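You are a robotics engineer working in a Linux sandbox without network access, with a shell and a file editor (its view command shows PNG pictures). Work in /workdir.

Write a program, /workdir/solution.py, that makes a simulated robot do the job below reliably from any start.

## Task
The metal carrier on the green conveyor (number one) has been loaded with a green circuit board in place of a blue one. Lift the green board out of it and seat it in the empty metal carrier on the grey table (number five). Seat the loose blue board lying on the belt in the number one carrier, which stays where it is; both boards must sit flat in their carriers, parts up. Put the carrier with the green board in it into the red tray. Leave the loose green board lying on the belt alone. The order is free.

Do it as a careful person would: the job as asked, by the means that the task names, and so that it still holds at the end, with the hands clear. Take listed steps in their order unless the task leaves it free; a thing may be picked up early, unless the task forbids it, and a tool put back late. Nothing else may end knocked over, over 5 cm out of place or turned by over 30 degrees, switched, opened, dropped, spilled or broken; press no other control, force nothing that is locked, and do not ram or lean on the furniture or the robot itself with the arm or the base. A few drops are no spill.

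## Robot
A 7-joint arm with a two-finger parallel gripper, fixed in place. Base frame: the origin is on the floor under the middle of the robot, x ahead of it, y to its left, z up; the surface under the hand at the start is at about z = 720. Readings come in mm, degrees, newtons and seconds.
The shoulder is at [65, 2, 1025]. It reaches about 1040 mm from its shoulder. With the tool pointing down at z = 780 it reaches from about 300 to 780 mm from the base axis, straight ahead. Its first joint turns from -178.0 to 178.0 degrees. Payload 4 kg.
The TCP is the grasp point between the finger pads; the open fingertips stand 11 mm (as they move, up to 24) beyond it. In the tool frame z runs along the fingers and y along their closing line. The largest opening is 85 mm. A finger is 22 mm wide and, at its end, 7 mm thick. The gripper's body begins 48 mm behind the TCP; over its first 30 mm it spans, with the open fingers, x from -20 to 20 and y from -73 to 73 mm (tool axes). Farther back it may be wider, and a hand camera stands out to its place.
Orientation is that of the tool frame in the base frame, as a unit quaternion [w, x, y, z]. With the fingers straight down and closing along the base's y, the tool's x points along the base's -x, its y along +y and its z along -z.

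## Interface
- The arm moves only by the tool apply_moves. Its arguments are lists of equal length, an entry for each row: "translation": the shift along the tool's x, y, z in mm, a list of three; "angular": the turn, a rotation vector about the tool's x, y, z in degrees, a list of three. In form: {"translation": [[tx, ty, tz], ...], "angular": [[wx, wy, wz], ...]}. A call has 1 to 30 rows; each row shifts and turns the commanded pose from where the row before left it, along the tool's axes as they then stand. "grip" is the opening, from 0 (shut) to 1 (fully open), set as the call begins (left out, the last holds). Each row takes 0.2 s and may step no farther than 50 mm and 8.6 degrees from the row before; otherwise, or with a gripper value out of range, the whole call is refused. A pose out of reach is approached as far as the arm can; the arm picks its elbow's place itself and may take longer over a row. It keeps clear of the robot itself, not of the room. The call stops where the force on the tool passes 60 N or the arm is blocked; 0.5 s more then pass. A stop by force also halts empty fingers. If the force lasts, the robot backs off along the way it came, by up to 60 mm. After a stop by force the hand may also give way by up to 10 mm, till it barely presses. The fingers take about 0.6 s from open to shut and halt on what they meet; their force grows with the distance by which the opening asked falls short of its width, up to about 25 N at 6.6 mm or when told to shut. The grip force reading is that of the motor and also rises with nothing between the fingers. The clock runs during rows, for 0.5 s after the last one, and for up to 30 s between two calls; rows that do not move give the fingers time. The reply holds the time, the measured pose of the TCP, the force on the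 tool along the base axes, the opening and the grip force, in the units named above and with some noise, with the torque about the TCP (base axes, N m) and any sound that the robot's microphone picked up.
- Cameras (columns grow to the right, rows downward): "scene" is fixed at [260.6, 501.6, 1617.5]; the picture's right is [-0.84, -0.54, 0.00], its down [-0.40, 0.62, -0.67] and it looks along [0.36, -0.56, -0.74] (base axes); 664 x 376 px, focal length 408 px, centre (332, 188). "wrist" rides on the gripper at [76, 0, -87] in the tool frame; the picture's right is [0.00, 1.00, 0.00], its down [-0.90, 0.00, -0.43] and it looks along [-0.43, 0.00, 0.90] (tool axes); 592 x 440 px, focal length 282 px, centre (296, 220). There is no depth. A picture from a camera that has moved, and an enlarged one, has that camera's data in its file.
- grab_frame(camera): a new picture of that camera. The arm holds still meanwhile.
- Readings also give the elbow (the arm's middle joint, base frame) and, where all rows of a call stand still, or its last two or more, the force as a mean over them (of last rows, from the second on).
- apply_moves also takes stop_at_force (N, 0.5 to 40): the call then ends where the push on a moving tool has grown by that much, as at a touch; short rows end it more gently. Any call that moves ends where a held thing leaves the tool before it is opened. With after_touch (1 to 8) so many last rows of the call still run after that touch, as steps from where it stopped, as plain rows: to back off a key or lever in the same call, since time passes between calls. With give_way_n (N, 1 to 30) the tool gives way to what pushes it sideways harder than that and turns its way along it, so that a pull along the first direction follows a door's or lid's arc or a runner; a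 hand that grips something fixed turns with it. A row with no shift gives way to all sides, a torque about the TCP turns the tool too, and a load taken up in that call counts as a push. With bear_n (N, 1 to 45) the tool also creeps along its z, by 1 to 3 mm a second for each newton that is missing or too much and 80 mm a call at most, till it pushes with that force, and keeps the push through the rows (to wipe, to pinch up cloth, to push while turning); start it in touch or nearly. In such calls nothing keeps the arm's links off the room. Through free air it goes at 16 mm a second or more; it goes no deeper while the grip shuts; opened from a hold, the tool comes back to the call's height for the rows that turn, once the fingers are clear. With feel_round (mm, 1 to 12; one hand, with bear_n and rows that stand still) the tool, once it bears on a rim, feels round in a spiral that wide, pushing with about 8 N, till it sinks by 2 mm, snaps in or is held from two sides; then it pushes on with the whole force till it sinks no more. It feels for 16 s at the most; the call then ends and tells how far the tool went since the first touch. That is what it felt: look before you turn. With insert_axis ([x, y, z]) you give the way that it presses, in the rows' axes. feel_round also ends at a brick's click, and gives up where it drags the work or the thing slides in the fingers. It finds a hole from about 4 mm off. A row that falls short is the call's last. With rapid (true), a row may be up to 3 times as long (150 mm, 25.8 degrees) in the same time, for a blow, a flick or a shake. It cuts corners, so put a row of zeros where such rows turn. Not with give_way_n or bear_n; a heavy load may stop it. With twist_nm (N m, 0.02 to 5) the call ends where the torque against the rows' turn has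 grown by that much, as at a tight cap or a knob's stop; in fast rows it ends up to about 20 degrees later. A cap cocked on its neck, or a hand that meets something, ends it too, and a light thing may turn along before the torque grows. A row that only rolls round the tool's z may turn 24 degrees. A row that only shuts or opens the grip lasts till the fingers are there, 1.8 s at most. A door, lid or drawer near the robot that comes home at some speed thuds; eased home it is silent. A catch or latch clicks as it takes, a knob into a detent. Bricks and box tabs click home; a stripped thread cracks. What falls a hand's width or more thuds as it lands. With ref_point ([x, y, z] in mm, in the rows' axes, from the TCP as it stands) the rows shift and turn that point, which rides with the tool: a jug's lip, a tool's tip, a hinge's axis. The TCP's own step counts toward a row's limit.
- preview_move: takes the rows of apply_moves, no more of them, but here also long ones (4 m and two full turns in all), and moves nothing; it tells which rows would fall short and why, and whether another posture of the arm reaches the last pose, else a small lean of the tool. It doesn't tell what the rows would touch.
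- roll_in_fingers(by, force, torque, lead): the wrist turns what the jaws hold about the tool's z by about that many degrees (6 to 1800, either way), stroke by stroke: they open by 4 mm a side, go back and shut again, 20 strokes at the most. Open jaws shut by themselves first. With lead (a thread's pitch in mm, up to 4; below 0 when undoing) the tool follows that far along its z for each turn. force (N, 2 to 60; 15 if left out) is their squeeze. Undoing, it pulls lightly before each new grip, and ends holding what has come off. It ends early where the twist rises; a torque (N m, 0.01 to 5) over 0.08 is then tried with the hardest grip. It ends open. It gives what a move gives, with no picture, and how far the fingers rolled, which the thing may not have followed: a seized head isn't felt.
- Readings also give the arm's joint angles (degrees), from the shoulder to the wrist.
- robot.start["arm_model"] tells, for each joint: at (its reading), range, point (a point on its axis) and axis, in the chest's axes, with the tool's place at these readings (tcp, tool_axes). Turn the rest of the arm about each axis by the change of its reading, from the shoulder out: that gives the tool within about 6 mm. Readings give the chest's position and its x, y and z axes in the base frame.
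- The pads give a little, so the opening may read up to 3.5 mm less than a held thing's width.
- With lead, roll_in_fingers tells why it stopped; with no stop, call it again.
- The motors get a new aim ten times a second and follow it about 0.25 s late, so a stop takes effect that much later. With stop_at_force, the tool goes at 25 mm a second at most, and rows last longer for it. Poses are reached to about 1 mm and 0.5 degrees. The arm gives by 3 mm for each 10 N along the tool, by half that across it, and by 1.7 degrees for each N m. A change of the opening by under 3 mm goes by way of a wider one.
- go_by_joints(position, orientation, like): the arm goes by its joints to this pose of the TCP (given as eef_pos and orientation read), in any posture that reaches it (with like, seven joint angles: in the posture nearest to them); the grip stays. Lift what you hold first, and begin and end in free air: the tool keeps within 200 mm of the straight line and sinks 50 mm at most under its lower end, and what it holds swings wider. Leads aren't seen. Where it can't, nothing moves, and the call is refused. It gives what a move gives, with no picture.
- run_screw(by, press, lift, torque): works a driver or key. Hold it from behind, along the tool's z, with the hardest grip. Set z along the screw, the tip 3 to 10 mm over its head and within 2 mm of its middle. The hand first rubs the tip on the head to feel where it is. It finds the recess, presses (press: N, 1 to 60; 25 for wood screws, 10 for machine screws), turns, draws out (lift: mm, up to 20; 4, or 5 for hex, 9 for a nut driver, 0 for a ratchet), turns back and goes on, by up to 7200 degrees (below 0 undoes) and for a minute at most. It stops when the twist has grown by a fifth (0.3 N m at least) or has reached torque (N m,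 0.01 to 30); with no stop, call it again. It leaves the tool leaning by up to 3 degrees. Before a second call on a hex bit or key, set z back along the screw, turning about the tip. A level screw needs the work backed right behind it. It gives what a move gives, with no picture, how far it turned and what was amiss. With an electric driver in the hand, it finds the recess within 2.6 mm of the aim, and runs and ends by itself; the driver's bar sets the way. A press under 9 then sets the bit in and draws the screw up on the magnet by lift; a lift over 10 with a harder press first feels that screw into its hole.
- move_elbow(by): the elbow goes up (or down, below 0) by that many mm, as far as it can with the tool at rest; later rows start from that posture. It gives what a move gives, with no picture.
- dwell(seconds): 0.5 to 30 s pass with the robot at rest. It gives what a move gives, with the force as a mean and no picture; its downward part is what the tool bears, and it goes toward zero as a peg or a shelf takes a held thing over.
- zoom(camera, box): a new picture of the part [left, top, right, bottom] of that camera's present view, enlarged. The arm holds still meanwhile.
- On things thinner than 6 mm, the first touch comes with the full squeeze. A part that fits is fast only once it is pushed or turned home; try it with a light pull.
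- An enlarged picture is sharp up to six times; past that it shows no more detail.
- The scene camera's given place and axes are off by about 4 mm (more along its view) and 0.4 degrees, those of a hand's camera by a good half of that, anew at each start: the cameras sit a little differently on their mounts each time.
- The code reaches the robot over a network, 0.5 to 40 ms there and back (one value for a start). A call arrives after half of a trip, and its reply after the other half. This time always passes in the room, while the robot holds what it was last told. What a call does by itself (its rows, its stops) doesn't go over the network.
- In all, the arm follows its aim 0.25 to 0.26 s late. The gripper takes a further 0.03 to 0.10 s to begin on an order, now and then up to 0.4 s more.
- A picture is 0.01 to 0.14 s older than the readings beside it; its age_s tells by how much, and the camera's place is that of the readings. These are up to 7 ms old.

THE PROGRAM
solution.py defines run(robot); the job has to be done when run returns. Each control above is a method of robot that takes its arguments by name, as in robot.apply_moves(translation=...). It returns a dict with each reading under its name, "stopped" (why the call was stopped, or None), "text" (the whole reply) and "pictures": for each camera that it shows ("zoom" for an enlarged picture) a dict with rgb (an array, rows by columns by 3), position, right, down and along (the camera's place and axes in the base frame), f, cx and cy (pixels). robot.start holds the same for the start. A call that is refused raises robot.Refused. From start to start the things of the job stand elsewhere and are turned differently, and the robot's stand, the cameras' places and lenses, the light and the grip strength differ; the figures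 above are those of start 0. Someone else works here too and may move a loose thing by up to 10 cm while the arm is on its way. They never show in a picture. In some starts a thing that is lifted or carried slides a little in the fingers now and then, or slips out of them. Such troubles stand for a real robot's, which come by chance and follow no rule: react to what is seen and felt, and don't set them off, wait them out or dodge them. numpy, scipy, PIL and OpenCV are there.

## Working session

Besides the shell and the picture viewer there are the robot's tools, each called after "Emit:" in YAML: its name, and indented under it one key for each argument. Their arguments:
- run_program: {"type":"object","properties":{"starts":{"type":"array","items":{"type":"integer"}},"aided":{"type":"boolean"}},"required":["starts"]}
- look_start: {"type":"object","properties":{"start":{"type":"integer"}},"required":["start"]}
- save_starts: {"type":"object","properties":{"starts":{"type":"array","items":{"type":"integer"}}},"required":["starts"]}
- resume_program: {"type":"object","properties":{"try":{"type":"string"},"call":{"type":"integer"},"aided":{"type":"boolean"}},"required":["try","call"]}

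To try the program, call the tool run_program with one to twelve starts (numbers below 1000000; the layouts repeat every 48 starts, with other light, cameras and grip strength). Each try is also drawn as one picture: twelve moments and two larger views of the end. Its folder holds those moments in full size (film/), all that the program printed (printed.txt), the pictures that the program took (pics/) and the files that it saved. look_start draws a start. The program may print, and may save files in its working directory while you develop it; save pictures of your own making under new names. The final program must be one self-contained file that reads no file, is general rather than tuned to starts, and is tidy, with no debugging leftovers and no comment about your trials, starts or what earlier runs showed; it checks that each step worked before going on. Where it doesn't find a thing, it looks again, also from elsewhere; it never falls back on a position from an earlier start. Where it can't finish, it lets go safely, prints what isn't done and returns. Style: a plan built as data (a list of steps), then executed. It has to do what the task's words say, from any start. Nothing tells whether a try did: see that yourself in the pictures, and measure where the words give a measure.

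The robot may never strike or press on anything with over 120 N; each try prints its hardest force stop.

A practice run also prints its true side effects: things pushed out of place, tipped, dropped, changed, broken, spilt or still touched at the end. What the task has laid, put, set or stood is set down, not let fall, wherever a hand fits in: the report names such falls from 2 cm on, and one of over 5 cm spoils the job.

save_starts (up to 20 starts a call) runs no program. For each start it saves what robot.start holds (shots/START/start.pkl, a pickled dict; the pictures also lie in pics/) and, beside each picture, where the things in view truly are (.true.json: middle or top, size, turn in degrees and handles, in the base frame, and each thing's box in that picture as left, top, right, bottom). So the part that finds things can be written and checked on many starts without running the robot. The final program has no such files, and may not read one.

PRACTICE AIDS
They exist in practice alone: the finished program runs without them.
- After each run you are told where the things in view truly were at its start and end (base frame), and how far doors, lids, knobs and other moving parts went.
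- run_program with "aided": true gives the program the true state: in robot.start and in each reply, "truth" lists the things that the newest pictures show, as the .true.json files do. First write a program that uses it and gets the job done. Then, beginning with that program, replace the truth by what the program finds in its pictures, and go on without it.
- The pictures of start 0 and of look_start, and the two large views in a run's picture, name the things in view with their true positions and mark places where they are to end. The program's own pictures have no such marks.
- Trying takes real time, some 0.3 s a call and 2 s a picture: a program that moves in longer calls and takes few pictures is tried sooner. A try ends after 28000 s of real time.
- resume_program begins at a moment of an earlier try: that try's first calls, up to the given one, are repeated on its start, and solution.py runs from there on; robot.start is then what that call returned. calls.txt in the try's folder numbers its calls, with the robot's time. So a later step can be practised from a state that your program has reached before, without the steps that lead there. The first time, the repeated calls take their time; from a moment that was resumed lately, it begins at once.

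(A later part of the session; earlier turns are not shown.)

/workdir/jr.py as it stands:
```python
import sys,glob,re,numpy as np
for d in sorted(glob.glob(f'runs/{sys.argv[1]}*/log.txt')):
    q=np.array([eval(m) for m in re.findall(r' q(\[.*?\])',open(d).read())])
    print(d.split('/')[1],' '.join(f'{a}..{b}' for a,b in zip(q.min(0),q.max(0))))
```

```bash
cd /workdir && cat src/h_job.py src/i_plan.py; cat build.py; cat src/z_dev.py
```

```text
# ---------------------------------------------------------------- the robot at work

STATIONS = {TABLE: [(-45, -400), (-45, -200), (-45, -600), (-140, -300), (-140, -550)],
            BELT: [(190, -450), (190, -100), (190, 150), (150, -280), (190, -620)]}
STATION_HEIGHT, STATION_LEAN = {TABLE: 1110.0, BELT: 1160.0}, {TABLE: 5.0, BELT: EYE_TILT}
AGREED, HANDY = 0.55, 0.4


class Mover:
    """Moves the hand and its load about the cell."""

    def __init__(self, robot):
        self.robot, self.arm = robot, Arm(robot)
        self.poses = {}
        self.layout = Layout(None, self.poses)
        self.loaded, self.astray = set(), set()
        self.held, self.grip = None, None
        self.cramped, self.inspected = False, False

    def face(self, name):
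        """What a thing is known by in a picture: a loaded carrier by its board."""
        return DUE[name] if name in self.loaded else name

    def note(self, name, pose):
        self.poses[name] = pose
        for carrier in self.loaded:
            if name == carrier:
                self.poses[DUE[carrier]] = pose @ shift(z=SEAT)
            elif name == DUE[carrier]:
                self.poses[carrier] = pose @ shift(z=-SEAT)

    def load(self):
        """The corners of each thing that the hand holds, in the tool frame."""
        return [put(inv(self.arm.tool) @ self.poses[name], outline(THINGS[name].model))
                for name in {self.held, self.face(self.held)} if name]

    def body(self):
        hand = hand_points(round(min(self.arm.opening, WIDEST)))
        return np.vstack([hand, skin(self.load())]) if self.held else hand

    def obstacles(self):
        return np.vstack([self.layout.blocks(self.held, self.face(self.held)), blocks_at(self.layout.cell, LOW_AIR)])

    def run_through(self, poses, **options):
        """Follow the poses. Tells whether a touch ended a guarded move; any other stop ends the step."""
        self.inspected = False
        self.arm.follow(poses, **options)
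        if self.held:
            self.note(self.held, self.arm.tool @ inv(self.grip.tool))
            if 'left the tool' in (self.arm.stopped or '') or self.arm.opening < self.grip.width - 6:
                self.dropped()
        if self.arm.stopped and not options:
            self.layout.shunned.append(poses[-1])
            self.cramped = True
            raise Again(self.arm.stopped)
        return bool(self.arm.stopped)

    def dropped(self):
        name, pose, self.held = self.held, self.poses[self.held], None
        self.astray.add(name)
        self.note(name, flat(*pose[:2, 3], self.layout.surface_under(pose) + THINGS[name].rests[0], yaw_of(pose)))
        self.back_up(30)
        self.arm.grip(WIDEST)
        raise Again(f'{THINGS[name].label} slipped out of the fingers')

    def corners(self, start, goal):
        """The ends, over the start and over the goal, of the lowest free way between them."""
        body, blocks, routes = self.body(), self.obstacles(), []
        for height in min(start[2, 3], goal[2, 3]) + np.arange(0, 380, 10):
            corners = [raised(pose, max(0, height - pose[2, 3])) for pose in (start, goal)]
            way = [within_reach(corners[0])] + leg(*corners, 35)
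            routes.append((min(clearance(put(pose, body), blocks, 18) for pose in way), -height, corners))
            if routes[-1][0] >= 18:
                break
        room, _, corners = max(routes, key=lambda route: route[:2])
        if room < 2:
            raise Again('no free way for the hand')
        return corners

    def go(self, goal):
        """Up, across and down to the goal. A load goes straight over the gap between belt and table."""
        stops, surface = [self.arm.aim], self.layout.surface_under(goal)
        if self.held and surface != self.layout.surface_under(self.arm.aim):
            stops += self.corners(stops[0], self.layout.to_bank(self.poses[self.held], surface) @ stops[0])
        stops += [*self.corners(stops[-1], goal), goal]
        poses = [pose for a, b in zip(stops, stops[1:]) for pose in leg(a, b, 35)] + [within_reach(goal)]
        self.arm.set_elbow(poses)
        self.run_through(poses)

    def settle(self, goal, within):
        """Short, guarded moves till the hand stands within a tolerance of the goal. False at a touch."""
        for _ in range(5):
            if self.run_through(leg(self.arm.aim, goal, 5, reach=False) or [goal], stop_at_force=5):
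                return False
            if np.abs((self.arm.tool - goal)[:3, 3]).max() < within:
                break
        return True

    def feel_down(self, goal, pace):
        self.run_through(leg(self.arm.aim, goal, pace, reach=False), stop_at_force=3)

    def back_up(self, height, pace=6):
        self.run_through(leg(self.arm.aim, raised(self.arm.aim, height), pace, reach=False))

    def let_go(self, opening):
        self.held = None
        self.arm.grip(opening)
        self.back_up(35)

    def let_go_inside_rim(self):
        """Fingertips that are spread inside a carrier's rim would drag it along, so they leave it barely open."""
        self.held = None
        self.arm.grip(self.grip.width + EASED)
        self.back_up(3, 2.5)
        self.let_go(self.grip.width + SPREAD)


class Looker(Mover):
    """Finds and measures the things with the hand camera."""

    def __init__(self, robot):
        super().__init__(robot)
        self.lens = robot.start['pictures']['wrist']
        self.eye = inv(self.arm.tool) @ View(self.lens).pose
        self.mount, self.calibrated = np.eye(4), False
        self.view, self.portraits = self.preview(self.arm.tool), {}

    def screens(self, tool, load=True):
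        return [put(tool, part) for part in finger_parts(self.arm.opening) + (self.load() if load else [])]

    def preview(self, tool):
        """The camera as it would stand with the hand in a pose, to tell what it would show."""
        place = zip(('right', 'down', 'along', 'position'), (tool @ self.eye)[:3].T)
        return View({**self.lens, **dict(place)}, self.mount, self.screens(tool))

    def look(self, model=None, pose=None, border=18, load=True):
        """A new picture, enlarged on a part if one is given; the load is masked in it unless it is the subject."""
        if model is None:
            picture = self.robot.grab_frame(camera='wrist')['pictures']['wrist']
        else:
            sight = self.preview(self.arm.tool)
            pixels, size = sight.project(put(pose, outline(model))), np.array(sight.rgb.shape[1::-1])
            half = size / 2 * np.clip(((np.ptp(pixels, axis=0) + 2 * border * sight.scale(pose)) / size).max(), 1 / 6, 1)
            middle = np.clip((pixels.min(0) + pixels.max(0)) / 2, half, size - half)
            box = [int(round(limit)) for limit in (*(middle - half), *(middle + half))]
            picture = self.robot.zoom(camera='wrist', box=box)['pictures']['zoom']
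        self.view = View(picture, self.mount, self.screens(self.arm.tool, load))
        return self.view

    def vantage(self, name, like):
        """A free pose, turned like the given one, that shows most of a thing and keeps a load low over a surface."""
        points = put(self.poses[name], THINGS[name].model.edges[::3, :3])
        sight, body, blocks, options = self.preview(like), self.body(), self.obstacles(), []
        sides = (0, -20, 20, -32, 32) if self.held else [0]
        for distance, ahead, aside in itertools.product((190, 240, 300, 380), (0, 12, 22, 28), sides):
            offset = points.mean(0) - put(sight.pose @ turn(ahead, aside), (0, 0, distance))
            tool = within_reach(shift(*offset) @ like, 340, 715)
            merit = (sight.shows(put(like @ inv(tool), points)).mean() - distance / 1500 - np.hypot(ahead, aside) / 300
                     + clearance(put(tool, body), blocks, 18) / 9)
            if self.held:
                overhang = self.layout.to_bank(tool @ inv(self.grip.tool), self.layout.surface_under(self.poses[name]))
                merit -= apart(overhang, shift()) / 40 + tool[2, 3] / 600 + apart(tool, self.arm.tool) / 2000
            options.append((merit, tool))
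        return max(options, key=lambda option: option[0])[1]

    def overhead(self, name):
        """A turn of the hand in which the camera looks straight down on a thing."""
        near = apart(self.arm.tool, self.poses[name]) < 60
        return aimed(heading_of(self.arm.tool) if near else angle_of(self.poses[name][:3, 3] - SHOULDER), EYE_TILT)

    def recognise(self, name, guess, least=AGREED):
        """Where the last picture shows the thing at or near a guess, or None."""
        thing = THINGS[name]
        agreed, pose = locate(self.view, thing.model, guess)
        if agreed < least and name in self.portraits:
            agreed, pose = locate_by_print(self.view, *self.portraits[name])
        return pose if agreed >= least and (not thing.colour or colour_of(self.view, pose) == thing.colour) else None

    def confirm(self, name, guess, least=AGREED):
        """Look closely for a thing near a guess, and note its pose if it is there."""
        model = THINGS[name].model
        self.look(model, guess)
        pose = self.recognise(name, guess, least)
        if pose is None or self.mistaken(name, pose):
            return False
        if self.layout.lies_flat(name, pose, 1.4 if self.calibrated else 9):
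            place = self.view.ground(self.view.project(pose[:3, 3]), self.layout.rest_under(name, pose))
            pose = fit(self.view, model, flat(*place, yaw_of(pose)), 3, (2.4 * model.slack,))[1]
            if model is BOARD and self.view.shows(put(pose, underside(BOARD))).all():
                self.portraits[name] = self.view, pose
        self.note(name, pose)
        return True

    def mistaken(self, name, pose):
        """Whether a green board that was seen is the other one."""
        if name == 'spare':
            return pose[2, 3] > BELT + SEAT / 2
        if name != 'green' or self.layout.surface_under(pose) == TABLE:
            return False
        if 'green' not in self.poses:
            return pose[2, 3] < BELT + SEAT / 2
        return apart(pose, self.poses['green']) > min(200, apart(pose, self.poses.get('spare', shift())))

    def scan(self, names, surface):
        """Look for things on a surface in one wide picture. Gives the names of those that were found."""
        view, (xs, ys), found = self.look(), ZONES[surface], []

        def allowed(points):
            x, y, _ = np.moveaxis(put(inv(self.layout.cell), points), -1, 0)
            return (x > xs[0]) & (x < xs[1]) & (y > ys[0]) & (y < ys[1])

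        for name in names:
            thing, options = THINGS[name], []
            for rest in thing.rests:
                middle = flat(*view.ground(view.centre * (1, 0.7), surface + rest), 0)
                options += sweep(view, thing.model, middle, 350, 180, thing.model.grain, allowed)
            guesses = [pose for score, pose in sorted(options, key=lambda option: -option[0])
                       if score > thing.model.likely and not self.mistaken(name, pose)
                       and (not thing.colour or colour_of(view, pose) == thing.colour)]
            if any(self.confirm(name, guess) for guess in guesses[:3]):
                found.append(name)
        return found

    def search(self, names, surface, also=()):
        """Go from station to station till the things are found. Gives the names of those that were not."""
        for x, y in STATIONS[surface]:
            if names:
                like = self.arm.tool if self.held else aimed(yaw_of(self.layout.cell), STATION_LEAN[surface])
                offset = put(self.layout.cell, (x, y, STATION_HEIGHT[surface])) - (like @ self.eye)[:3, 3]
                self.go(within_reach(shift(*offset) @ like, 340, 715))
                found = self.scan([*names, *also], surface)
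                names, also = ([name for name in group if name not in found] for group in (names, also))
        return names

    def find(self, name, like=None):
        """Measure a thing anew from close by; if it is not where it was, look round, then everywhere."""
        name = self.face(name)
        thing, last = THINGS[name], self.layout.surface_under(self.poses[name])
        self.go(self.vantage(name, self.overhead(name) if like is None else like))
        if self.confirm(name, self.poses[name], thing.model.sure):
            return
        self.go(within_reach(raised(self.arm.aim, 80), 340, 715))
        surfaces = sorted(thing.surfaces, key=lambda surface: surface != last)
        around = [shift(x, y) @ self.poses[name] for x, y in itertools.product((0, -75, 75), repeat=2)]
        if not (self.scan([name], surfaces[0]) or thing.colour and any(self.confirm(name, spot) for spot in around)
                or any(not self.search([name], surface) for surface in surfaces)):
            raise Lost(f'{thing.label} is nowhere to be seen')
        self.go(self.vantage(name, self.overhead(name) if like is None else like))
        if not self.confirm(name, self.poses[name]):
            raise Again(f'{thing.label} cannot be made out')

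    def revisit(self, name, like):
        """Measure a thing anew; if it has moved, the step has to be planned anew."""
        planned = self.poses[name]
        self.find(name, like)
        change = inv(planned) @ self.poses[name]
        if np.linalg.norm(change[:3, 3]) > 5 or np.linalg.norm(twist(change)) > 4:
            raise Again(f'{THINGS[name].label} has moved')

    def regard_load(self, border=18):
        """Measure how the held thing sits in the fingers. Tells whether it was seen."""
        name = self.face(self.held)
        self.look(THINGS[name].model, self.poses[name], border, load=False)
        for sag, pitch in itertools.product((0, 6), (0, -7, 7, -14, 14)):
            guess = raised(self.arm.tool @ turn(y=pitch) @ inv(self.arm.tool) @ self.poses[name], -sag)
            pose = self.recognise(name, guess)
            if pose is not None:
                self.note(name, pose)
                self.grip = self.grip._replace(tool=inv(self.poses[self.held]) @ self.arm.tool)
                return True
        return False

    def check_seat(self, carrier):
        """Look whether the board lies on the carrier's posts, inside its rim."""
        board = DUE[carrier]
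        self.loaded.discard(carrier)
        self.find(board)
        pose = self.poses[board]
        level = self.layout.lies_flat(carrier, pose @ shift(z=-SEAT))
        agreed, rim = fit(self.view, RIM, pose @ shift(z=-SEAT), 3 if level else 6)
        inside = (np.abs(put(inv(rim) @ pose, underside(BOARD)) - SEAT * UP) < (32.8, 48.8, 1.6)).all()
        if inside and agreed > (0.35 if level else RIM.sure):
            self.loaded.add(carrier)
            self.note(board, pose)
        return carrier in self.loaded


class Handler(Looker):
    """Picks things up and sets them down. A goal is a method of Layout that lists a thing's targets."""
< truncated lines 292-314 >
...e, name):
            self.park()
        if not self.held:
            choice = self.layout.choose(name, self.layout.takes(name, grips), goal(self.layout, name))
            if choice.score <= least:
                return False
            self.pick(name, choice.grip)
        return True

    def aim(self, goal):
        """The best target for the thing as it is held; with none, the thing is put aside."""
        name = self.held
        choice = self.layout.choose(name, [self.grip], goal(self.layout, name))
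        if choice.grip:
            return choice.target
        if goal is Layout.free_spots:
            raise Lost(f'no place to set {THINGS[name].label} down')
        self.park()
        raise Again(f'{THINGS[name].label} cannot be brought to its place by this grip')

    def set_down(self, target):
        self.go(raised(target @ self.grip.tool, 45))
        self.regard_load()
        goal = target @ self.grip.tool
        if self.settle(raised(goal, 40), 2.5) and self.settle(raised(goal, 10), 1.5):
            self.feel_down(raised(goal, -8), 1.5)
        if self.arm.tool[2, 3] > goal[2, 3] + 12:
            self.layout.shunned.append(goal)
            self.back_up(45)
            raise Again('something is in the way')
        self.note(self.held, shift(*(self.arm.tool - goal)[:2, 3]) @ target)
        self.let_go(self.grip.width + SLACK)

    def park(self):
        self.set_down(self.aim(Layout.free_spots))

    def insert(self, carrier):
        """Line the held board up with the carrier, both seen in one picture, and lower it inside the rim."""
        board, place = self.held, inv(self.poses[carrier]) @ self.aim(Layout.seats)

        def over(height):
            return raised(self.poses[carrier] @ place @ self.grip.tool, height)

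        self.go(over(25))
        if not self.regard_load():
            self.park()
            raise Again(f'{THINGS[board].label} cannot be made out in the fingers')
        for tries_left in reversed(range(5)):
            self.settle(over(6), 1.2)
            if not self.regard_load(12):
                break
            self.view.hide([put(self.poses[board], outline(BOARD) * (1, 1, 0.14))])
            agreed, rim = fit(self.view, RIM, self.poses[carrier])
            if agreed < 0.45:
                break
            self.note(carrier, rim)
            self.settle(over(5), 0.8)
            self.feel_down(over(-3), 0.8)
            tips = put(self.grip.tool, tip_points(round(self.grip.width)))[:, 2].min()
            sunk = over(POCKET)[2, 3] - self.arm.tool[2, 3]
            if sunk > (min(tips, POCKET) / 2 if tries_left else -1):
                return self.let_go_inside_rim()
        self.back_up(30)
        raise Again(f'{THINGS[board].label} does not go into {THINGS[carrier].label}')


class Job(Handler):
    """The steps of the job, each with the test of whether it is done."""

    def find_cell(self):
        for _ in range(4):
            line = find_yellow_line(self.view)
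            cell = None if line is None else find_cell(self.view, line)
            if cell is not None:
                self.layout.cell, self.cramped = cell, True
                return
            step = 40 * UP if line is None else 150 * line[:3, 1]
            self.arm.swing_to(shift(*step) @ self.arm.aim)
            self.look()
        raise Lost('the emergency stop beside the yellow line is nowhere to be seen')

    def knows_cell(self):
        return self.layout.cell is not None

    def ease_arm(self):
        """Come into an easy posture, high over the table."""
        if self.arm.tool[2, 3] < 1070:
            self.arm.follow(leg(self.arm.aim, raised(self.arm.aim, 1070 - self.arm.aim[2, 3]), 20))
        along = np.clip(put(inv(self.layout.cell), SHOULDER)[1], -400, -200)
        self.arm.swing_to(self.layout.cell @ shift(-130, along, 1070) @ aimed(0, EYE_TILT if self.held else 5))
        self.run_through([])
        self.cramped = False

    def is_at_ease(self):
        return not self.cramped and (self.inspected or self.arm.chain.comfort(self.arm.chain.stance(self.arm.joints)) > 0)

    def survey(self):
        missing = (self.search([name for name in ('five', 'tray') if name not in self.poses], TABLE)
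                   + self.search([name for name in ('green', 'blue') if name not in self.poses], BELT, ['spare']))
        if missing:
            raise Again('not seen: ' + ', '.join(THINGS[name].label for name in missing))
        self.note('one', self.poses['green'] @ shift(z=-SEAT))

    def knows_parts(self):
        return 'one' in self.poses

    def calibrate(self):
        """Find how the camera sits on its mount, from three views of the green board."""
        sights, corners = [], underside(BOARD)
        for swing in 40, 0, -40:
            heading = angle_of(self.poses['green'][:3, 3] - SHOULDER) + swing
            self.go(self.vantage('green', aimed(heading, EYE_TILT + 5)))
            self.look(BOARD, self.poses['green'])
            pose = self.recognise('green', self.poses['green'])
            if pose is None:
                self.find('green')
                raise Again('the green board has moved')
            sights.append((self.view.given, inv(self.view.pose) @ pose))
        rest = flat(*pose[:2, 3], BELT + SEAT, yaw_of(pose))

        def errors(values):
            seen = [put(camera @ nudge(values[:6]) @ board, corners) for camera, board in sights]
            return np.r_[np.ravel(seen - put(rest @ nudge(values[6:]), corners)), values[:6] / (5, 5, 0.7, 5, 0.7, 0.7)]

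        solved = least_squares(errors, np.zeros(9))
        if np.abs(solved.fun[:-6]).max() > 1.5:
            raise Again('the views of the green board disagree')
        self.mount, self.calibrated = nudge(solved.x[:6]), True
        self.note('green', rest @ nudge(solved.x[6:]))
        self.note('one', self.poses['green'] @ shift(z=-SEAT))

    def is_calibrated(self):
        return self.calibrated

    def recover(self):
        name = self.astray.pop()
        if name not in self.loaded or not self.check_seat(name) and len(self.layout.stack(name)) == 1:
            self.find(name)

    def misses_nothing(self):
        return not self.astray

    def lay_ready(self, name):
        """Set a thing down nearby, where the next step has room."""
        grips = ANY_BOARD_GRIP if THINGS[name].model is BOARD else BY_WALLS + BY_ONE_WALL
        if not self.take(name, grips, Layout.handy_spots, self.layout.handiness(name) / 5):
            raise Lost(f'no better place for {THINGS[name].label} can be reached')
        self.set_down(self.aim(Layout.handy_spots))
        self.find(name)

    def lies_ready(self, name):
        if name in DUE and self.layout.is_burdened(name) or name in map(DUE.get, self.loaded):
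            return True
        if self.held == name:
            return abs(self.grip.width - BY_ROWS[0].width) < 5
        return self.layout.handiness(name) > HANDY

    def seat(self, carrier):
        board = DUE[carrier]
        if set(self.layout.stack(carrier)) - {carrier, board}:
            raise Lost(f'{THINGS[carrier].label} is not empty')
        if not self.take(board, BY_ROWS, Layout.seats):
            self.find(board)
            raise Again(f'no way to take {THINGS[board].label}')
        self.revisit(carrier, self.aim(Layout.seats) @ self.grip.tool)
        self.insert(carrier)
        if not self.check_seat(carrier):
            raise Again(f'{THINGS[board].label} does not lie flat in {THINGS[carrier].label}')

    def is_seated(self, carrier):
        return carrier in self.loaded and (carrier == 'five' or self.layout.lies_flat(carrier, self.poses[carrier]))

    def stow(self, carrier):
        if not self.take(carrier, BY_WALLS, Layout.tray_places):
            if self.take(DUE[carrier], BY_ROWS, Layout.free_spots):
                self.park()
            raise Again(f'no way to take {THINGS[carrier].label}')
        self.go(raised(self.aim(Layout.tray_places) @ self.grip.tool, 70))
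        if not self.confirm('tray', self.poses['tray'], TRAY.sure):
            self.find('tray', self.arm.tool)
        self.set_down(self.aim(Layout.tray_places))
        self.check_seat(carrier)

    def is_stowed(self, carrier):
        pose = self.poses[carrier]
        return self.held != carrier and self.layout.in_tray(pose) and self.layout.lies_flat(carrier, pose)

    def inspect(self):
        self.arm.grip(WIDEST)
        self.find('tray')
        for carrier in DUE:
            self.check_seat(carrier)
        self.inspected = True

    def is_inspected(self):
        return self.inspected

    def withdraw(self):
        if self.held:
            self.park()
        if self.knows_cell():
            self.run_through(leg(self.arm.aim, raised(self.arm.aim, 60), 10))


# ---------------------------------------------------------------- the plan

Step = namedtuple('Step', 'name act done things tries needs optional', defaults=((), False))
PARTS_FOUND, GREEN_SEATED = 'find the parts', 'seat the green board in carrier five'
STOWED, BLUE_SEATED = 'put carrier five into the red tray', 'seat the blue board in carrier one'
PLAN = [
    Step('find the cell', Job.find_cell, Job.knows_cell, [], 2),
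    Step('ease the arm', Job.ease_arm, Job.is_at_ease, [], 12, ['find the cell'], optional=True),
    Step(PARTS_FOUND, Job.survey, Job.knows_parts, [], 2, ['find the cell']),
    Step('calibrate the hand camera', Job.calibrate, Job.is_calibrated, [], 3, [PARTS_FOUND], optional=True),
    Step('find what has slipped', Job.recover, Job.misses_nothing, [], 12, [PARTS_FOUND], optional=True),
    Step('make room round carrier five', Job.lay_ready, Job.lies_ready, ['five'], 6, [PARTS_FOUND], optional=True),
    Step('lay the green board ready', Job.lay_ready, Job.lies_ready, ['green'], 6, [PARTS_FOUND], optional=True),
    Step(GREEN_SEATED, Job.seat, Job.is_seated, ['five'], 12, [PARTS_FOUND]),
    Step(STOWED, Job.stow, Job.is_stowed, ['five'], 10, [GREEN_SEATED]),
    Step('lay the blue board ready', Job.lay_ready, Job.lies_ready, ['blue'], 8, [PARTS_FOUND], optional=True),
    Step(BLUE_SEATED, Job.seat, Job.is_seated, ['one'], 12, [PARTS_FOUND]),
    Step('inspect the work', Job.inspect, Job.is_inspected, [], 4, [STOWED, BLUE_SEATED]),
]


def next_step(job, tries, stuck):
    """The first step that is not done, has what it needs and is worth a try; and the steps done before it."""
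    done = set()
    for step in PLAN:
        if done.issuperset(step.needs):
            if step.done(job, *step.things):
                done.add(step.name)
            elif tries[step.name] > 0 and step.name not in stuck:
                return step, done
    return None, done


def run(robot):
    job, tries, stuck = Job(robot), {step.name: step.tries for step in PLAN}, set()
    while True:
        step, done = next_step(job, tries, stuck)
        if step is None:
            break
        tries[step.name] -= 1
        print(step.name)
        try:
            step.act(job, *step.things)
            stuck.clear()
        except (Again, robot.Refused) as trouble:
            print(f'  did not work: {trouble}')
        except Lost as trouble:
            print(f'  given up for now: {trouble}')
            stuck.add(step.name)
    try:
        job.withdraw()
    except (Again, Lost, robot.Refused) as trouble:
        print(f'could not clear the hand: {trouble}')
    for step in PLAN:
        if step.name not in done and not step.optional:
            print(f'NOT DONE: {step.name}')
import glob,sys
fs=sorted(glob.glob('/workdir/src/*.py'))
if 'final' in sys.argv: fs=[f for f in fs if 'z_dev' not in f]
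open('/workdir/solution.py','w').write(''.join(open(f).read() for f in fs))


# ======== DEV LOGGING ========
import pickle as _pk, time as _tm
def _P(p): return f"({p[0,3]:.1f} {p[1,3]:.1f} {p[2,3]:.1f} y{wrap(yaw_of(p)):.1f} t{tilt_of(p):.1f})"
_n=[0]
import builtins as _b
_log=None
def print(*a):
    _b.print(*a,file=_log)
    if str(a[0]).startswith(('  did','  giv','NOT','could')): _b.print(*a)
class _Proxy:
    def __init__(s,r): s._r=r; s.start=r.start; s.Refused=r.Refused; s.k=0
    def __getattr__(s,name):
        f=getattr(s._r,name)
        def g(**kw):
            s.k+=1
            r=f(**kw)
            if name in('apply_moves','go_by_joints','move_elbow'):
                ex={k:v for k,v in kw.items() if k in('grip','stop_at_force','by')}
                snd=[l for l in r['text'].split('\n') if l.split(':')[0] not in('clock','eef_pos','orientation','contact_force','torque','grip_width','grip_force','joint angles','elbow','chest position','chest axes',"joints allow a turn about the tool's z of") and 'mean' not in l and not l.startswith('stopped')]
                print(f"    #{s.k} t{r['clock']:.0f} n{len(kw.get('translation',[]))} {ex or ''} {r['eef_pos']} F{r['contact_force']} g{r['grip_width']} q{[round(a) for a in r['joint angles']]} {(r['stopped'] or '')[:60]} {' '.join(snd)[:150]}")
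            return r
        return g
_locate=locate
def locate(view,model,guess,*a,**k):
    q,p=_locate(view,model,guess,*a,**k);_n[0]+=1
    nm={BOARD.size:'board',CARRIER.size:'carrier' if len(model.edges)>len(RIM_EDGES) else 'rim',TRAY.size:'tray'}[model.size]
    print(f"    L{_n[0]} {nm} q{q:.2f} {_P(p)} from {_P(guess)} s{view.scale(p):.1f}")
    _pk.dump(dict(rgb=view.rgb,given=view.given,pose=view.pose,f=view.f,centre=view.centre,free=view.free>0,model=nm,guess=guess,res=p,q=q,a=a,k=k),open(f'L{_n[0]}.pkl','wb'))
    return q,p
_fit=fit
def fit(view,model,pose,*a,**k):
    q,p=_fit(view,model,pose,*a,**k)
    if model is RIM:
        _n[0]+=1;print(f"    L{_n[0]} rim q{q:.2f} {_P(p)} from {_P(pose)} s{view.scale(p):.1f}")
        _pk.dump(dict(rgb=view.rgb,given=view.given,pose=view.pose,f=view.f,centre=view.centre,free=view.free>0,model='rim',guess=pose,res=p,q=q,a=a,k=k),open(f'L{_n[0]}.pkl','wb'))
    return q,p
_lbp=locate_by_print
def locate_by_print(view,*a):
    q,p=_lbp(view,*a);print(f"    PRINT q{q:.2f} {_P(p) if q else ''}");return q,p
_sweep=sweep
def sweep(view,model,guess,reach,swing,grain,allowed=None):
    r=_sweep(view,model,guess,reach,swing,grain,allowed)
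    if allowed: print('    sweep',model.size[0],guess[2,3].round(),[f"{s:.2f}{_P(p)}" for s,p in r])
    return r
_pick=Job.pick
def _pk2(s,name,grip):
    print(f"    PICK {name} w{grip.width} m{grip.merit:.2f} at {_P(s.poses[name])} tips {put(grip.tool,tip_points(grip.width))[:,2].min():.1f} tool {_P(s.poses[name]@grip.tool)}");return _pick(s,name,grip)
Job.pick=_pk2
_cal=Job.calibrate
def _c2(s):
    _cal(s);print('    MOUNT',s.mount[:3,3].round(2),twist(s.mount).round(2))
Job.calibrate=_c2
_rl=Job.regard_load
def _r2(s,*x):
    a=s.grip.tool;r=_rl(s,*x);d=a@inv(s.grip.tool);print('    INHAND',r,d[:3,3].round(2),twist(d).round(2));return r
Job.regard_load=_r2
_run=run
def run(robot):
    global _log
    _log=open('log.txt','w',buffering=1);t=_tm.process_time();_run(_Proxy(robot));print('cpu',round(_tm.process_time()-t))
```

```bash
cd /workdir && grep -n "class Handler" -A 28 src/h_job.py; python3 jr.py 018; grep "'by'" runs/018_*/log.txt | cut -c1-200
```

```text
290:class Handler(Looker):
291-    """Picks things up and sets them down. A goal is a method of Layout that lists a thing's targets."""
292-
293-    def pick(self, name, grip):
294-        self.arm.grip(WIDEST)
295-        self.revisit(name, self.poses[name] @ grip.tool)
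296-        self.arm.grip(grip.width + SPREAD)
297-        near, grasp = (self.poses[name] @ shift(z=height) @ grip.tool for height in (14, 0))
298-        self.go(raised(near, 22))
299-        if not (self.settle(near, 1.5) and self.settle(grasp, 0.7)):
300-            self.layout.shunned.append(grasp)
301-            self.back_up(35)
302-            raise Again(f'the fingers met something on their way to {THINGS[name].label}')
303-        self.arm.grip(0)
304-        if not max(0.3, grip.width - 4) < self.arm.opening < grip.width + 2.5:
305-            self.layout.shunned.append(grasp)
306-            self.let_go(grip.width + SPREAD)
307-            raise Again(f'the fingers did not close on {THINGS[name].label}')
308-        self.loaded = {carrier for carrier in self.loaded if DUE[carrier] != name}
309-        self.held, self.grip = name, Grip(inv(self.poses[name]) @ self.arm.tool, self.arm.opening, 1.0)
310-        self.back_up(10, 2.5)
311-
312-    def take(self, name, grips, goal, least=0.0):
313-        """Have the thing in the hand, by a grip that suits the goal. False if there is no such grip."""
314-        if self.held not in (None, name):
315-            self.park()
316-        if not self.held:
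317-            choice = self.layout.choose(name, self.layout.takes(name, grips), goal(self.layout, name))
318-            if choice.score <= least:
018_start21 -14..140 -27..77 28..93 30..129 -98..27 26..105 -96..125
018_start28 -7..133 -43..73 27..80 28..129 -114..39 23..112 -33..112
018_start29 -2..58 14..71 17..80 28..129 -109..-13 21..81 -40..146
018_start32 -42..45 14..77 4..76 30..120 -70..-13 24..81 -43..151
018_start33 -27..44 12..67 -13..80 22..129 -92..-11 25..80 -37..144
runs/018_start21/log.txt:    #31 t83 n0 {'by': -20.450588774518792} [852.1, -57.8, 908.6] F[0.5, 0.1, 0.2] g53.8 q[12, 64, 59, 45, -62, 66, 28]  
runs/018_start21/log.txt:    #95 t224 n0 {'by': -52.589353289968585} [514.7, 162.8, 850.0] F[0.5, 0.4, 0.1] g84.7 q[65, 77, 92, 79, -52, 94, -89]  
runs/018_start28/log.txt:    #31 t80 n0 {'by': -32.13050438238497} [849.6, -65.3, 909.2] F[-0.1, 0.2, -0.3] g53.7 q[12, 64, 60, 46, -63, 67, 29]  
runs/018_start28/log.txt:    #73 t150 n0 {'by': -44.1045510647707} [493.5, 213.1, 755.5] F[0.2, -0.2, -0.7] g53.5 q[66, 59, 63, 126, -108, 51, 98]  
runs/018_start29/log.txt:    #29 t66 n0 {'by': -20.300820905983528} [851.0, -4.0, 909.1] F[0.0, 0.1, 0.1] g53.5 q[16, 63, 55, 46, -56, 63, 22]  
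runs/018_start29/log.txt:    #32 t75 n0 {'by': -29.64803888886854} [509.7, 74.1, 799.4] F[-0.5, 0.1, -0.8] g53.5 q[34, 40, 46, 128, -96, 40, 118]  
runs/018_start29/log.txt:    #115 t209 n0 {'by': -17.84148592524366} [488.1, -11.5, 926.0] F[-0.3, -0.6, -1.2] g85.4 q[58, 26, 80, 128, -61, 35, 61]  
runs/018_start32/log.txt:    #88 t182 n0 {'by': -11.822740216106013} [822.2, -209.9, 959.5] F[0.7, -0.6, 0.3] g85.0 q[-10, 57, 28, 38, -35, 66, 30]  
runs/018_start32/log.txt:    #91 t190 n0 {'by': -24.24916000762846} [432.9, -444.2, 864.6] F[0.1, -0.3, 1.3] g85.0 q[-20, 40, 47, 105, -64, 33, 55]  
runs/018_start33/log.txt:    #123 t269 n0 {'by': -13.335404943932417} [822.7, -264.4, 958.7] F[0.0, 0.1, -0.4] g85.3 q[-12, 64, 53, 28, -60, 76, 35]  
```

Emit:
run_program:
  starts: [34,35,37,38,39]

```text
start 34: the program ran to its end; ended at 229 s after 120 calls; force stops 0; side effects: none; picture: runs/019_start34/film.png
truly, at the start (base frame, mm): circuit board middle [903.0, 80.0, 878.0], turned -90.0 degrees; seat of the number five carrier top [583.0, 325.0, 743.0], turned -34.0 degrees; circuit board middle [849.0, 267.0, 857.0], turned -162.0 degrees; seat of the number one carrier top [903.0, 80.0, 873.0], turned -90.0 degrees; number five board carrier middle [583.0, 325.0, 733.0], turned -34.0 degrees; reject tray top [496.0, 36.0, 723.0], turned 77.0 degrees
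truly, at the end (base frame, mm): circuit board middle [496.0, 36.0, 752.0], turned -13.0 degrees; seat of the number five carrier top [496.0, 36.0, 747.0], turned -13.0 degrees; circuit board middle [903.0, 79.0, 878.0], turned 90.0 degrees; seat of the number one carrier top [903.0, 78.0, 873.0], turned -90.0 degrees; number five board carrier middle [496.0, 36.0, 737.0], turned -13.0 degrees; reject tray top [496.0, 36.0, 723.0], turned 77.0 degrees; number one board carrier middle [903.0, 78.0, 863.0], turned -90.0 degrees; right amplifier lead middle [736.0, 93.0, 814.0]; right cylinder cable middle [732.0, -41.0, 851.0]; right switch lead middle [724.0, -83.0, 853.0]; left far clamp jaw middle [989.0, 278.0, 870.0], slid to 0.0 (shut 0.0, open 55.0); left second amplifier lead middle [741.0, 283.0, 846.0]; right far clamp jaw middle [988.0, -222.0, 870.0], slid to 0.0 (shut 0.0, open 55.0); circuit board middle [882.0, -247.0, 857.0], turned -82.0 degrees; left near clamp jaw middle [789.0, 435.0, 870.0], slid to 0.3 (shut 0.0, open 60.0); left switch lead middle [724.0, 417.0, 853.0]
truly, parts that move: left far clamp jaw slides from 0 (shut) to 55 (open) mm: 0 at the start, 0 to 0 on the way, 0 at the end; right far clamp jaw slides from 0 (shut) to 55 (open) mm: 0 at the start, 0 to 0 on the way, 0 at the end; left near clamp jaw slides from 0 (shut) to 60 (open) mm: 0.3 at the start, 0.3 to 0.3 on the way, 0.3 at the end; right near clamp jaw slides from 0 (shut) to 60 (open) mm: 0.3 at the start, 0.3 to 0.3 on the way, 0.3 at the end; black stop button slides from 0 (shut) to 5 (open) mm: -0 at the start, -0 to -0 on the way, -0 at the end; red emergency stop slides from 0 (shut) to 8 (open) mm: 0 at the start, 0 to 0 on the way, 0 at the end
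  did not work: carrier five has moved
  did not work: the blue board has moved

start 35: the program ran to its end; ended at 241 s after 122 calls; force stops 0; side effects: none; picture: runs/019_start35/film.png
truly, at the start (base frame, mm): circuit board middle [853.0, -87.0, 878.0], turned -90.0 degrees; seat of the number five carrier top [524.0, -74.0, 743.0], turned -38.0 degrees; circuit board middle [816.0, 185.0, 857.0], turned 7.0 degrees; seat of the number one carrier top [853.0, -87.0, 873.0], turned -90.0 degrees; number five board carrier middle [524.0, -74.0, 733.0], turned -38.0 degrees; reject tray top [491.0, -333.0, 723.0], turned -74.0 degrees; right cylinder cable middle [682.0, -291.0, 851.0]; right switch lead middle [674.0, -333.0, 853.0]; right amplifier lead middle [686.0, -157.0, 814.0]; right near clamp jaw middle [739.0, -315.0, 870.0], slid to 0.3 (shut 0.0, open 60.0); reject tray middle [491.0, -333.0, 737.0], turned -74.0 degrees
truly, at the end (base frame, mm): circuit board middle [492.0, -333.0, 752.0], turned -164.0 degrees; seat of the number five carrier top [492.0, -333.0, 747.0], turned -164.0 degrees; circuit board middle [853.0, -88.0, 878.0], turned 90.0 degrees; seat of the number one carrier top [852.0, -89.0, 873.0], turned -90.0 degrees; number five board carrier middle [492.0, -333.0, 737.0], turned -164.0 degrees; reject tray top [491.0, -333.0, 723.0], turned -74.0 degrees; number one board carrier middle [852.0, -89.0, 863.0], turned -90.0 degrees; left far clamp jaw middle [938.0, 28.0, 870.0], slid to 0.0 (shut 0.0, open 55.0); left second amplifier lead middle [691.0, 33.0, 846.0]; right amplifier lead middle [686.0, -157.0, 814.0]; right near clamp jaw middle [739.0, -315.0, 870.0], slid to 0.3 (shut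 0.0, open 60.0); right cylinder cable middle [682.0, -291.0, 851.0]; left near clamp jaw middle [739.0, 185.0, 870.0], slid to 0.3 (shut 0.0, open 60.0); right switch lead middle [674.0, -333.0, 853.0]; left cylinder cable middle [682.0, 209.0, 851.0]; circuit board middle [832.0, -414.0, 857.0], turned -82.0 degrees
truly, parts that move: right near clamp jaw slides from 0 (shut) to 60 (open) mm: 0.3 at the start, 0.3 to 0.3 on the way, 0.3 at the end; black stop button slides from 0 (shut) to 5 (open) mm: -0 at the start, -0 to -0 on the way, -0 at the end; red emergency stop slides from 0 (shut) to 8 (open) mm: 0 at the start, 0 to 0 on the way, 0 at the end; left near clamp jaw slides from 0 (shut) to 60 (open) mm: 0.3 at the start, 0.3 to 0.3 on the way, 0.3 at the end; green start button slides from 0 (shut) to 5 (open) mm: -0 at the start, -0 to -0 on the way, -0 at the end; left far clamp jaw slides from 0 (shut) to 55 (open) mm: 0 at the start, 0 to 0 on the way, 0 at the end; right far clamp jaw slides from 0 (shut) to 55 (open) mm: 0 at the start, 0 to 0 on the way, 0 at the end

start 37: the program ran to its end; ended at 274 s after 133 calls; force stops 0; side effects: none; picture: runs/019_start37/film.png
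truly, at the start (base frame, mm): circuit board middle [853.0, -171.0, 878.0], turned -90.0 degrees; seat of the number five carrier top [516.0, -186.0, 743.0], turned -145.0 degrees; circuit board middle [890.0, 80.0, 857.0], turned 51.0 degrees; seat of the number one carrier top [853.0, -171.0, 873.0], turned -90.0 degrees; number five board carrier middle [516.0, -186.0, 733.0], turned -145.0 degrees; reject tray top [471.0, -459.0, 723.0], turned -59.0 degrees
truly, at the end (base frame, mm): circuit board middle [470.0, -459.0, 752.0], turned -159.0 degrees; seat of the number five carrier top [470.0, -460.0, 747.0], turned -159.0 degrees; circuit board middle [853.0, -171.0, 878.0], turned 90.0 degrees; seat of the number one carrier top [853.0, -171.0, 873.0], turned -90.0 degrees; number five board carrier middle [470.0, -460.0, 737.0], turned -159.0 degrees; number one board carrier middle [853.0, -171.0, 863.0], turned -90.0 degrees; left far clamp jaw middle [938.0, -72.0, 870.0], slid to 0.0 (shut 0.0, open 55.0); left second amplifier lead middle [691.0, -67.0, 846.0]; right amplifier lead middle [686.0, -257.0, 814.0]; right near clamp jaw middle [739.0, -415.0, 870.0], slid to 0.3 (shut 0.0, open 60.0); left near clamp jaw middle [739.0, 85.0, 870.0], slid to 0.3 (shut 0.0, open 60.0); right cylinder cable middle [682.0, -391.0, 851.0]; right switch lead middle [674.0, -433.0, 853.0]; left cylinder cable middle [682.0, 109.0, 851.0]; circuit board middle [832.0, -498.0, 857.0], turned -82.0 degrees; red emergency stop middle [595.0, 135.0, 799.0], slid to 0.0 (shut 0.0, open 8.0)
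truly, parts that move: black stop button slides from 0 (shut) to 5 (open) mm: -0 at the start, -0 to -0 on the way, -0 at the end; red emergency stop slides from 0 (shut) to 8 (open) mm: 0 at the start, 0 to 0 on the way, 0 at the end; left near clamp jaw slides from 0 (shut) to 60 (open) mm: 0.3 at the start, 0.3 to 0.3 on the way, 0.3 at the end; green start button slides from 0 (shut) to 5 (open) mm: -0 at the start, -0 to -0 on the way, -0 at the end; station selector turns from 0 (shut) to 120 (open) degrees: 60 at the start, 60 to 60 on the way, 60 at the end; right near clamp jaw slides from 0 (shut) to 60 (open) mm: 0.3 at the start, 0.3 to 0.3 on the way, 0.3 at the end; left far clamp jaw slides from 0 (shut) to 55 (open) mm: 0 at the start, 0 to 0 on the way, 0 at the end; right far clamp jaw slides from 0 (shut) to 55 (open) mm: 0 at the start, 0 to 0 on the way, 0 at the end
  did not work: the green board slipped out of the fingers
  did not work: the green board slipped out of the fingers

start 38: the program ran to its end; ended at 428 s after 226 calls; force stops 0; side effects: none; picture: runs/019_start38/film.png
truly, at the start (base frame, mm): circuit board middle [853.0, -84.0, 878.0], turned -90.0 degrees; seat of the number five carrier top [456.0, 42.0, 743.0], turned 73.0 degrees; circuit board middle [860.0, 109.0, 857.0], turned -143.0 degrees; seat of the number one carrier top [853.0, -84.0, 873.0], turned -90.0 degrees; number five board carrier middle [456.0, 42.0, 733.0], turned 73.0 degrees; reject tray top [445.0, -150.0, 723.0], turned -88.0 degrees; black stop button middle [500.0, 230.0, 779.0], slid to -0.0 (shut 0.0, open 5.0); green start button middle [500.0, 290.0, 779.0], slid to -0.0 (shut 0.0, open 5.0); red emergency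 stop middle [595.0, 235.0, 799.0], slid to 0.0 (shut 0.0, open 8.0); left switch lead middle [674.0, 167.0, 853.0]; left cylinder cable middle [682.0, 209.0, 851.0]; station selector middle [500.0, 355.0, 784.0], turned to 60.0 degrees (shut 0.0, open 120.0); left fibre loop middle [689.0, 111.0, 830.0]; left near clamp jaw middle [739.0, 185.0, 870.0], slid to 0.3 (shut 0.0, open 60.0); speed dial middle [500.0, 425.0, 784.0], turned to 60.0 degrees (shut 0.0, open 120.0); left amplifier lead middle [686.0, 343.0, 814.0]
truly, at the end (base frame, mm): circuit board middle [437.0, -111.0, 752.0], turned 93.0 degrees; seat of the number five carrier top [438.0, -111.0, 747.0], turned -87.0 degrees; circuit board middle [853.0, -83.0, 878.0], turned -90.0 degrees; seat of the number one carrier top [852.0, -82.0, 873.0], turned -90.0 degrees; number five board carrier middle [438.0, -111.0, 737.0], turned -87.0 degrees; reject tray top [445.0, -150.0, 723.0], turned -88.0 degrees; number one board carrier middle [852.0, -82.0, 863.0], turned -90.0 degrees; left far clamp jaw middle [938.0, 28.0, 870.0], slid to 0.0 (shut 0.0, open 55.0); left second amplifier lead middle [691.0, 33.0, 846.0]; right amplifier lead middle [686.0, -157.0, 814.0]; right near clamp jaw middle [739.0, -315.0, 870.0], slid to 0.3 (shut 0.0, open 60.0); right cylinder cable middle [682.0, -291.0, 851.0]; left near clamp jaw middle [739.0, 185.0, 870.0], slid to 0.3 (shut 0.0, open 60.0); right switch lead middle [674.0, -333.0, 853.0]; circuit board middle [832.0, -411.0, 857.0], turned -82.0 degrees; left cylinder cable middle [682.0, 209.0, 851.0]
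truly, parts that move: black stop button slides from 0 (shut) to 5 (open) mm: -0 at the start, -0 to -0 on the way, -0 at the end; green start button slides from 0 (shut) to 5 (open) mm: -0 at the start, -0 to -0 on the way, -0 at the end; red emergency stop slides from 0 (shut) to 8 (open) mm: 0 at the start, 0 to 0 on the way, 0 at the end; station selector turns from 0 (shut) to 120 (open) degrees: 60 at the start, 60 to 60 on the way, 60 at the end; left near clamp jaw slides from 0 (shut) to 60 (open) mm: 0.3 at the start, 0.3 to 0.3 on the way, 0.3 at the end; speed dial turns from 0 (shut) to 120 (open) degrees: 60 at the start, 60 to 60 on the way, 60 at the end; right near clamp jaw slides from 0 (shut) to 60 (open) mm: 0.3 at the start, 0.3 to 0.3 on the way, 0.3 at the end; left far clamp jaw slides from 0 (shut) to 55 (open) mm: 0 at the start, 0 to 0 on the way, 0 at the end
  did not work: the green board slipped out of the fingers
  given up for now: no better place for carrier five can be reached
  did not work: the green board slipped out of the fingers
  did not work: carrier five slipped out of the fingers
  did not work: carrier five slipped out of the fingers

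start 39: the program ran to its end; ended at 220 s after 110 calls; force stops 0; side effects: none; picture: runs/019_start39/film.png
truly, at the start (base frame, mm): circuit board middle [853.0, -46.0, 878.0], turned -90.0 degrees; seat of the number five carrier top [502.0, 40.0, 743.0], turned 151.0 degrees; circuit board middle [806.0, 284.0, 857.0], turned -45.0 degrees; seat of the number one carrier top [853.0, -46.0, 873.0], turned -90.0 degrees; number five board carrier middle [502.0, 40.0, 733.0], turned 151.0 degrees; reject tray top [493.0, -112.0, 723.0], turned 14.0 degrees; black stop button middle [500.0, 230.0, 779.0], slid to -0.0 (shut 0.0, open 5.0)
truly, at the end (base frame, mm): circuit board middle [494.0, -111.0, 752.0], turned -86.0 degrees; seat of the number five carrier top [494.0, -111.0, 747.0], turned 94.0 degrees; circuit board middle [853.0, -45.0, 878.0], turned -90.0 degrees; seat of the number one carrier top [853.0, -44.0, 873.0], turned -90.0 degrees; number five board carrier middle [494.0, -111.0, 737.0], turned 94.0 degrees; reject tray top [493.0, -112.0, 723.0], turned 14.0 degrees; number one board carrier middle [853.0, -44.0, 863.0], turned -90.0 degrees; left far clamp jaw middle [938.0, 28.0, 870.0], slid to 0.0 (shut 0.0, open 55.0); left second amplifier lead middle [691.0, 33.0, 846.0]; right amplifier lead middle [686.0, -157.0, 814.0]; left near clamp jaw middle [739.0, 185.0, 870.0], slid to 0.3 (shut 0.0, open 60.0); left switch lead middle [674.0, 167.0, 853.0]; right near clamp jaw middle [739.0, -315.0, 870.0], slid to 0.3 (shut 0.0, open 60.0); left cylinder cable middle [682.0, 209.0, 851.0]; circuit board middle [832.0, -373.0, 857.0], turned -82.0 degrees; red emergency stop middle [595.0, 235.0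, 799.0], slid to 0.0 (shut 0.0, open 8.0)
truly, parts that move: black stop button slides from 0 (shut) to 5 (open) mm: -0 at the start, -0 to -0 on the way, -0 at the end; red emergency stop slides from 0 (shut) to 8 (open) mm: 0 at the start, 0 to 0 on the way, 0 at the end; left near clamp jaw slides from 0 (shut) to 60 (open) mm: 0.3 at the start, 0.3 to 0.3 on the way, 0.3 at the end; green start button slides from 0 (shut) to 5 (open) mm: -0 at the start, -0 to -0 on the way, -0 at the end; right near clamp jaw slides from 0 (shut) to 60 (open) mm: 0.3 at the start, 0.3 to 0.3 on the way, 0.3 at the end; left far clamp jaw slides from 0 (shut) to 55 (open) mm: 0 at the start, 0 to 0 on the way, 0 at the end; right far clamp jaw slides from 0 (shut) to 55 (open) mm: 0 at the start, 0 to 0 on the way, 0 at the end; station selector turns from 0 (shut) to 120 (open) degrees: 60 at the start, 60 to 60 on the way, 60 at the end
  did not work: the arm fell short
```

```bash
cd /workdir && ls runs | tail -6 && cat lg.sh && grep -v "^    L\|sweep\|INHAND" runs/019_start38/log.txt | cut -c1-190 | grep -n -v "^    #" ; grep -n "slipped" -B4 -A3 runs/019_start38/log.txt | cut -c1-260
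```

```text
018_start33
019_start34
019_start35
019_start37
019_start38
019_start39
#!/bin/bash
# condensed log
f=$(ls -d runs/$1* | head -1)/log.txt
sed -e "s/{'stop_at_force': \([0-9]*\)}/s\1/; s/{'grip': \([0-9.]\{1,4\}\)[0-9]*}/G\1/; s/stopped in row \([0-9]*\): the force on the tool changed.*/TOUCH\1/; s/, /,/g; s/^ *//" $f | sed -n "${2:-1},${3:-9999}p"
1:find the cell
2:ease the arm
4:find the parts
7:calibrate the hand camera
11:make room round carrier five
12:    PICK five w68 m1.00 at (455.6 37.8 720.0 y73.1 t0.0) tips 6.0 tool (455.6 37.8 743.1 y163.1 t0.0)
32:seat the green board in carrier five
33:    PICK green w54 m1.00 at (853.1 -83.6 873.0 y-89.9 t0.0) tips 3.0 tool (851.4 -84.1 899.3 y-179.9 t25.0)
50:  did not work: the green board slipped out of the fingers
51:find what has slipped
53:    PRINT q0.72 (445.3 138.1 722.4 y-82.7 t2.5)
54:make room round carrier five
55:  given up for now: no better place for carrier five can be reached
56:lay the green board ready
57:    PICK green w6 m0.80 at (445.3 138.1 722.4 y-82.7 t2.5) tips 3.4 tool (485.1 142.4 753.1 y-82.7 t27.5)
69:    PRINT q0.79 (496.9 114.7 721.8 y-134.9 t0.2)
73:  did not work: the green board slipped out of the fingers
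74:find what has slipped
76:make room round carrier five
77:    PICK five w68 m0.70 at (447.0 38.7 720.0 y29.9 t0.0) tips 6.0 tool (454.5 25.7 743.1 y119.9 t0.0)
93:seat the green board in carrier five
94:    PICK green w54 m0.65 at (496.5 114.6 721.0 y-134.9 t0.0) tips 1.5 tool (511.3 99.2 745.6 y135.1 t20.0)
130:put carrier five into the red tray
131:    PICK five w68 m1.00 at (447.1 13.9 720.0 y-149.5 t0.0) tips 6.0 tool (447.1 13.9 743.1 y120.5 t0.0)
145:  did not work: carrier five slipped out of the fingers
146:find what has slipped
148:    PRINT q0.00 
150:    PRINT q0.66 (443.3 -18.2 761.2 y-162.9 t20.1)
152:put carrier five into the red tray
153:    PICK five w68 m1.00 at (443.8 -26.1 739.2 y-162.8 t20.1) tips 6.0 tool (443.4 -18.2 760.9 y-74.5 t20.1)
167:  did not work: carrier five slipped out of the fingers
168:find what has slipped
170:    PRINT q0.66 (436.6 -111.2 746.9 y93.0 t0.0)
171:lay the blue board ready
172:    PICK blue w6 m0.40 at (858.9 104.1 851.0 y-143.3 t0.0) tips 3.4 tool (832.5 98.6 879.8 y126.7 t45.0)
190:seat the blue board in carrier one
191:    PICK blue w54 m1.00 at (872.4 113.0 851.0 y-90.2 t0.0) tips 1.5 tool (870.6 112.5 875.8 y179.8 t25.0)
212:inspect the work
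219:cpu 85
66-    #52 t111 n0 {'by': -18.00553041467583} [851.0, -84.2, 908.4] F[0.0, 0.2, 0.0] g53.6 q[8, 63, 51, 44, -55, 64, 28]  
67-    #53 t118 n30  [457.8, 166.4, 846.5] F[-0.5, 0.4, -0.3] g0.1 q[86, 64, 85, 110, -50, 58, -43] stopped in row 30: the held thing left the tool; the command 
68-    #54 t120 n8  [458.6, 166.3, 876.4] F[-0.1, 0.1, -0.9] g0.1 q[86, 62, 88, 108, -46, 61, -44]  
69-    #55 t122 n3 {'grip': 1.0} [458.7, 166.4, 876.4] F[-0.2, -1.3, -0.6] g85.1 q[86, 62, 88, 108, -46, 61, -44]  
70:  did not work: the green board slipped out of the fingers
71:find what has slipped
72-    #56 t124 n5  [439.6, 189.1, 854.5] F[0.3, 0.1, 0.6] g85.1 q[90, 65, 87, 109, -48, 61, -48]  
73-    L13 board q0.09 (456.1 173.3 721.4 y-152.8 t5.5) from (459.2 165.1 721.0 y-147.3 t0.0) s3.2
74-    PRINT q0.72 (445.3 138.1 722.4 y-82.7 t2.5)
--
93-    INHAND True [ -1.12  -0.71 -43.31] [-0.2  0.3 -0.1]
94-    #71 t174 n13 {'stop_at_force': 5} [525.4, 85.4, 796.3] F[0.1, 0.1, 0.6] g0.0 q[37, 48, 57, 122, -91, 56, 124] stopped in row 1: the held thing left the tool; the commande 
95-    #72 t176 n8  [526.0, 85.8, 826.4] F[0.1, 0.0, 0.7] g0.0 q[38, 44, 59, 121, -85, 56, 119]  
96-    #73 t178 n3 {'grip': 1.0} [525.9, 85.8, 826.3] F[0.5, 0.8, 0.8] g85.1 q[38, 44, 59, 121, -85, 56, 119]  
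97:  did not work: the green board slipped out of the fingers
98:find what has slipped
99-    #74 t179 n5  [488.5, 89.7, 805.9] F[-0.3, -0.2, -0.3] g85.1 q[39, 45, 58, 129, -91, 56, 129]  
100-    L16 board q0.76 (496.6 114.6 721.6 y-134.9 t0.6) from (497.4 114.7 721.0 y-134.9 t0.0) s4.3
101-make room round carrier five
--
195-    #146 t284 n7  [447.4, 13.6, 753.5] F[0.5, 0.2, -1.6] g67.8 q[45, 61, 70, 120, -72, 60, 5]  
196-    #147 t287 n12  [443.7, -144.7, 818.3] F[0.3, -1.1, 0.4] g0.1 q[25, 59, 81, 113, -63, 71, -15] stopped in row 11: the held thing left the tool; the command 
197-    #148 t289 n8  [443.9, -143.6, 847.4] F[0.9, -0.1, 0.0] g0.1 q[27, 56, 83, 112, -59, 73, -17]  
198-    #149 t291 n3 {'grip': 1.0} [443.9, -143.6, 847.4] F[-0.1, -0.1, 0.5] g85.4 q[27, 56, 83, 112, -59, 73, -17]  
199:  did not work: carrier five slipped out of the fingers
200:find what has slipped
201-    #150 t293 n9  [443.4, -113.6, 827.9] F[0.0, 0.1, -0.2] g85.4 q[50, 71, 91, 117, -59, 61, -34]  
202-    L41 board q0.01 (441.7 -147.5 743.8 y-179.0 t1.5) from (443.9 -144.1 743.0 y174.4 t0.0) s3.2
203-    PRINT q0.00 
--
224-    #167 t326 n7  [444.0, -18.3, 770.6] F[-0.6, 0.4, -1.2] g67.8 q[44, 47, 46, 119, -24, 28, 120]  
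225-    #168 t334 n30  [445.8, -109.8, 814.9] F[-0.6, 0.5, 0.3] g0.0 q[24, 56, 73, 109, -56, 71, 38] stopped in row 30: the held thing left the tool; the command 
226-    #169 t336 n8  [445.7, -110.6, 845.6] F[0.5, -0.3, 0.3] g0.0 q[25, 52, 75, 107, -53, 74, 36]  
227-    #170 t338 n3 {'grip': 1.0} [446.0, -110.6, 845.4] F[0.0, 0.7, 0.6] g85.0 q[25, 52, 75, 107, -53, 74, 36]  
228:  did not work: carrier five slipped out of the fingers
229:find what has slipped
230-    #171 t340 n10  [485.8, -99.3, 878.2] F[-0.1, -0.1, 0.8] g85.0 q[49, 46, 85, 128, -76, 42, 50]  
231-    L46 board q0.12 (435.8 -114.6 744.4 y61.2 t1.7) from (443.8 -108.0 743.0 y57.5 t0.0) s3.3
232-    PRINT q0.66 (436.6 -111.2 746.9 y93.0 t0.0)
```

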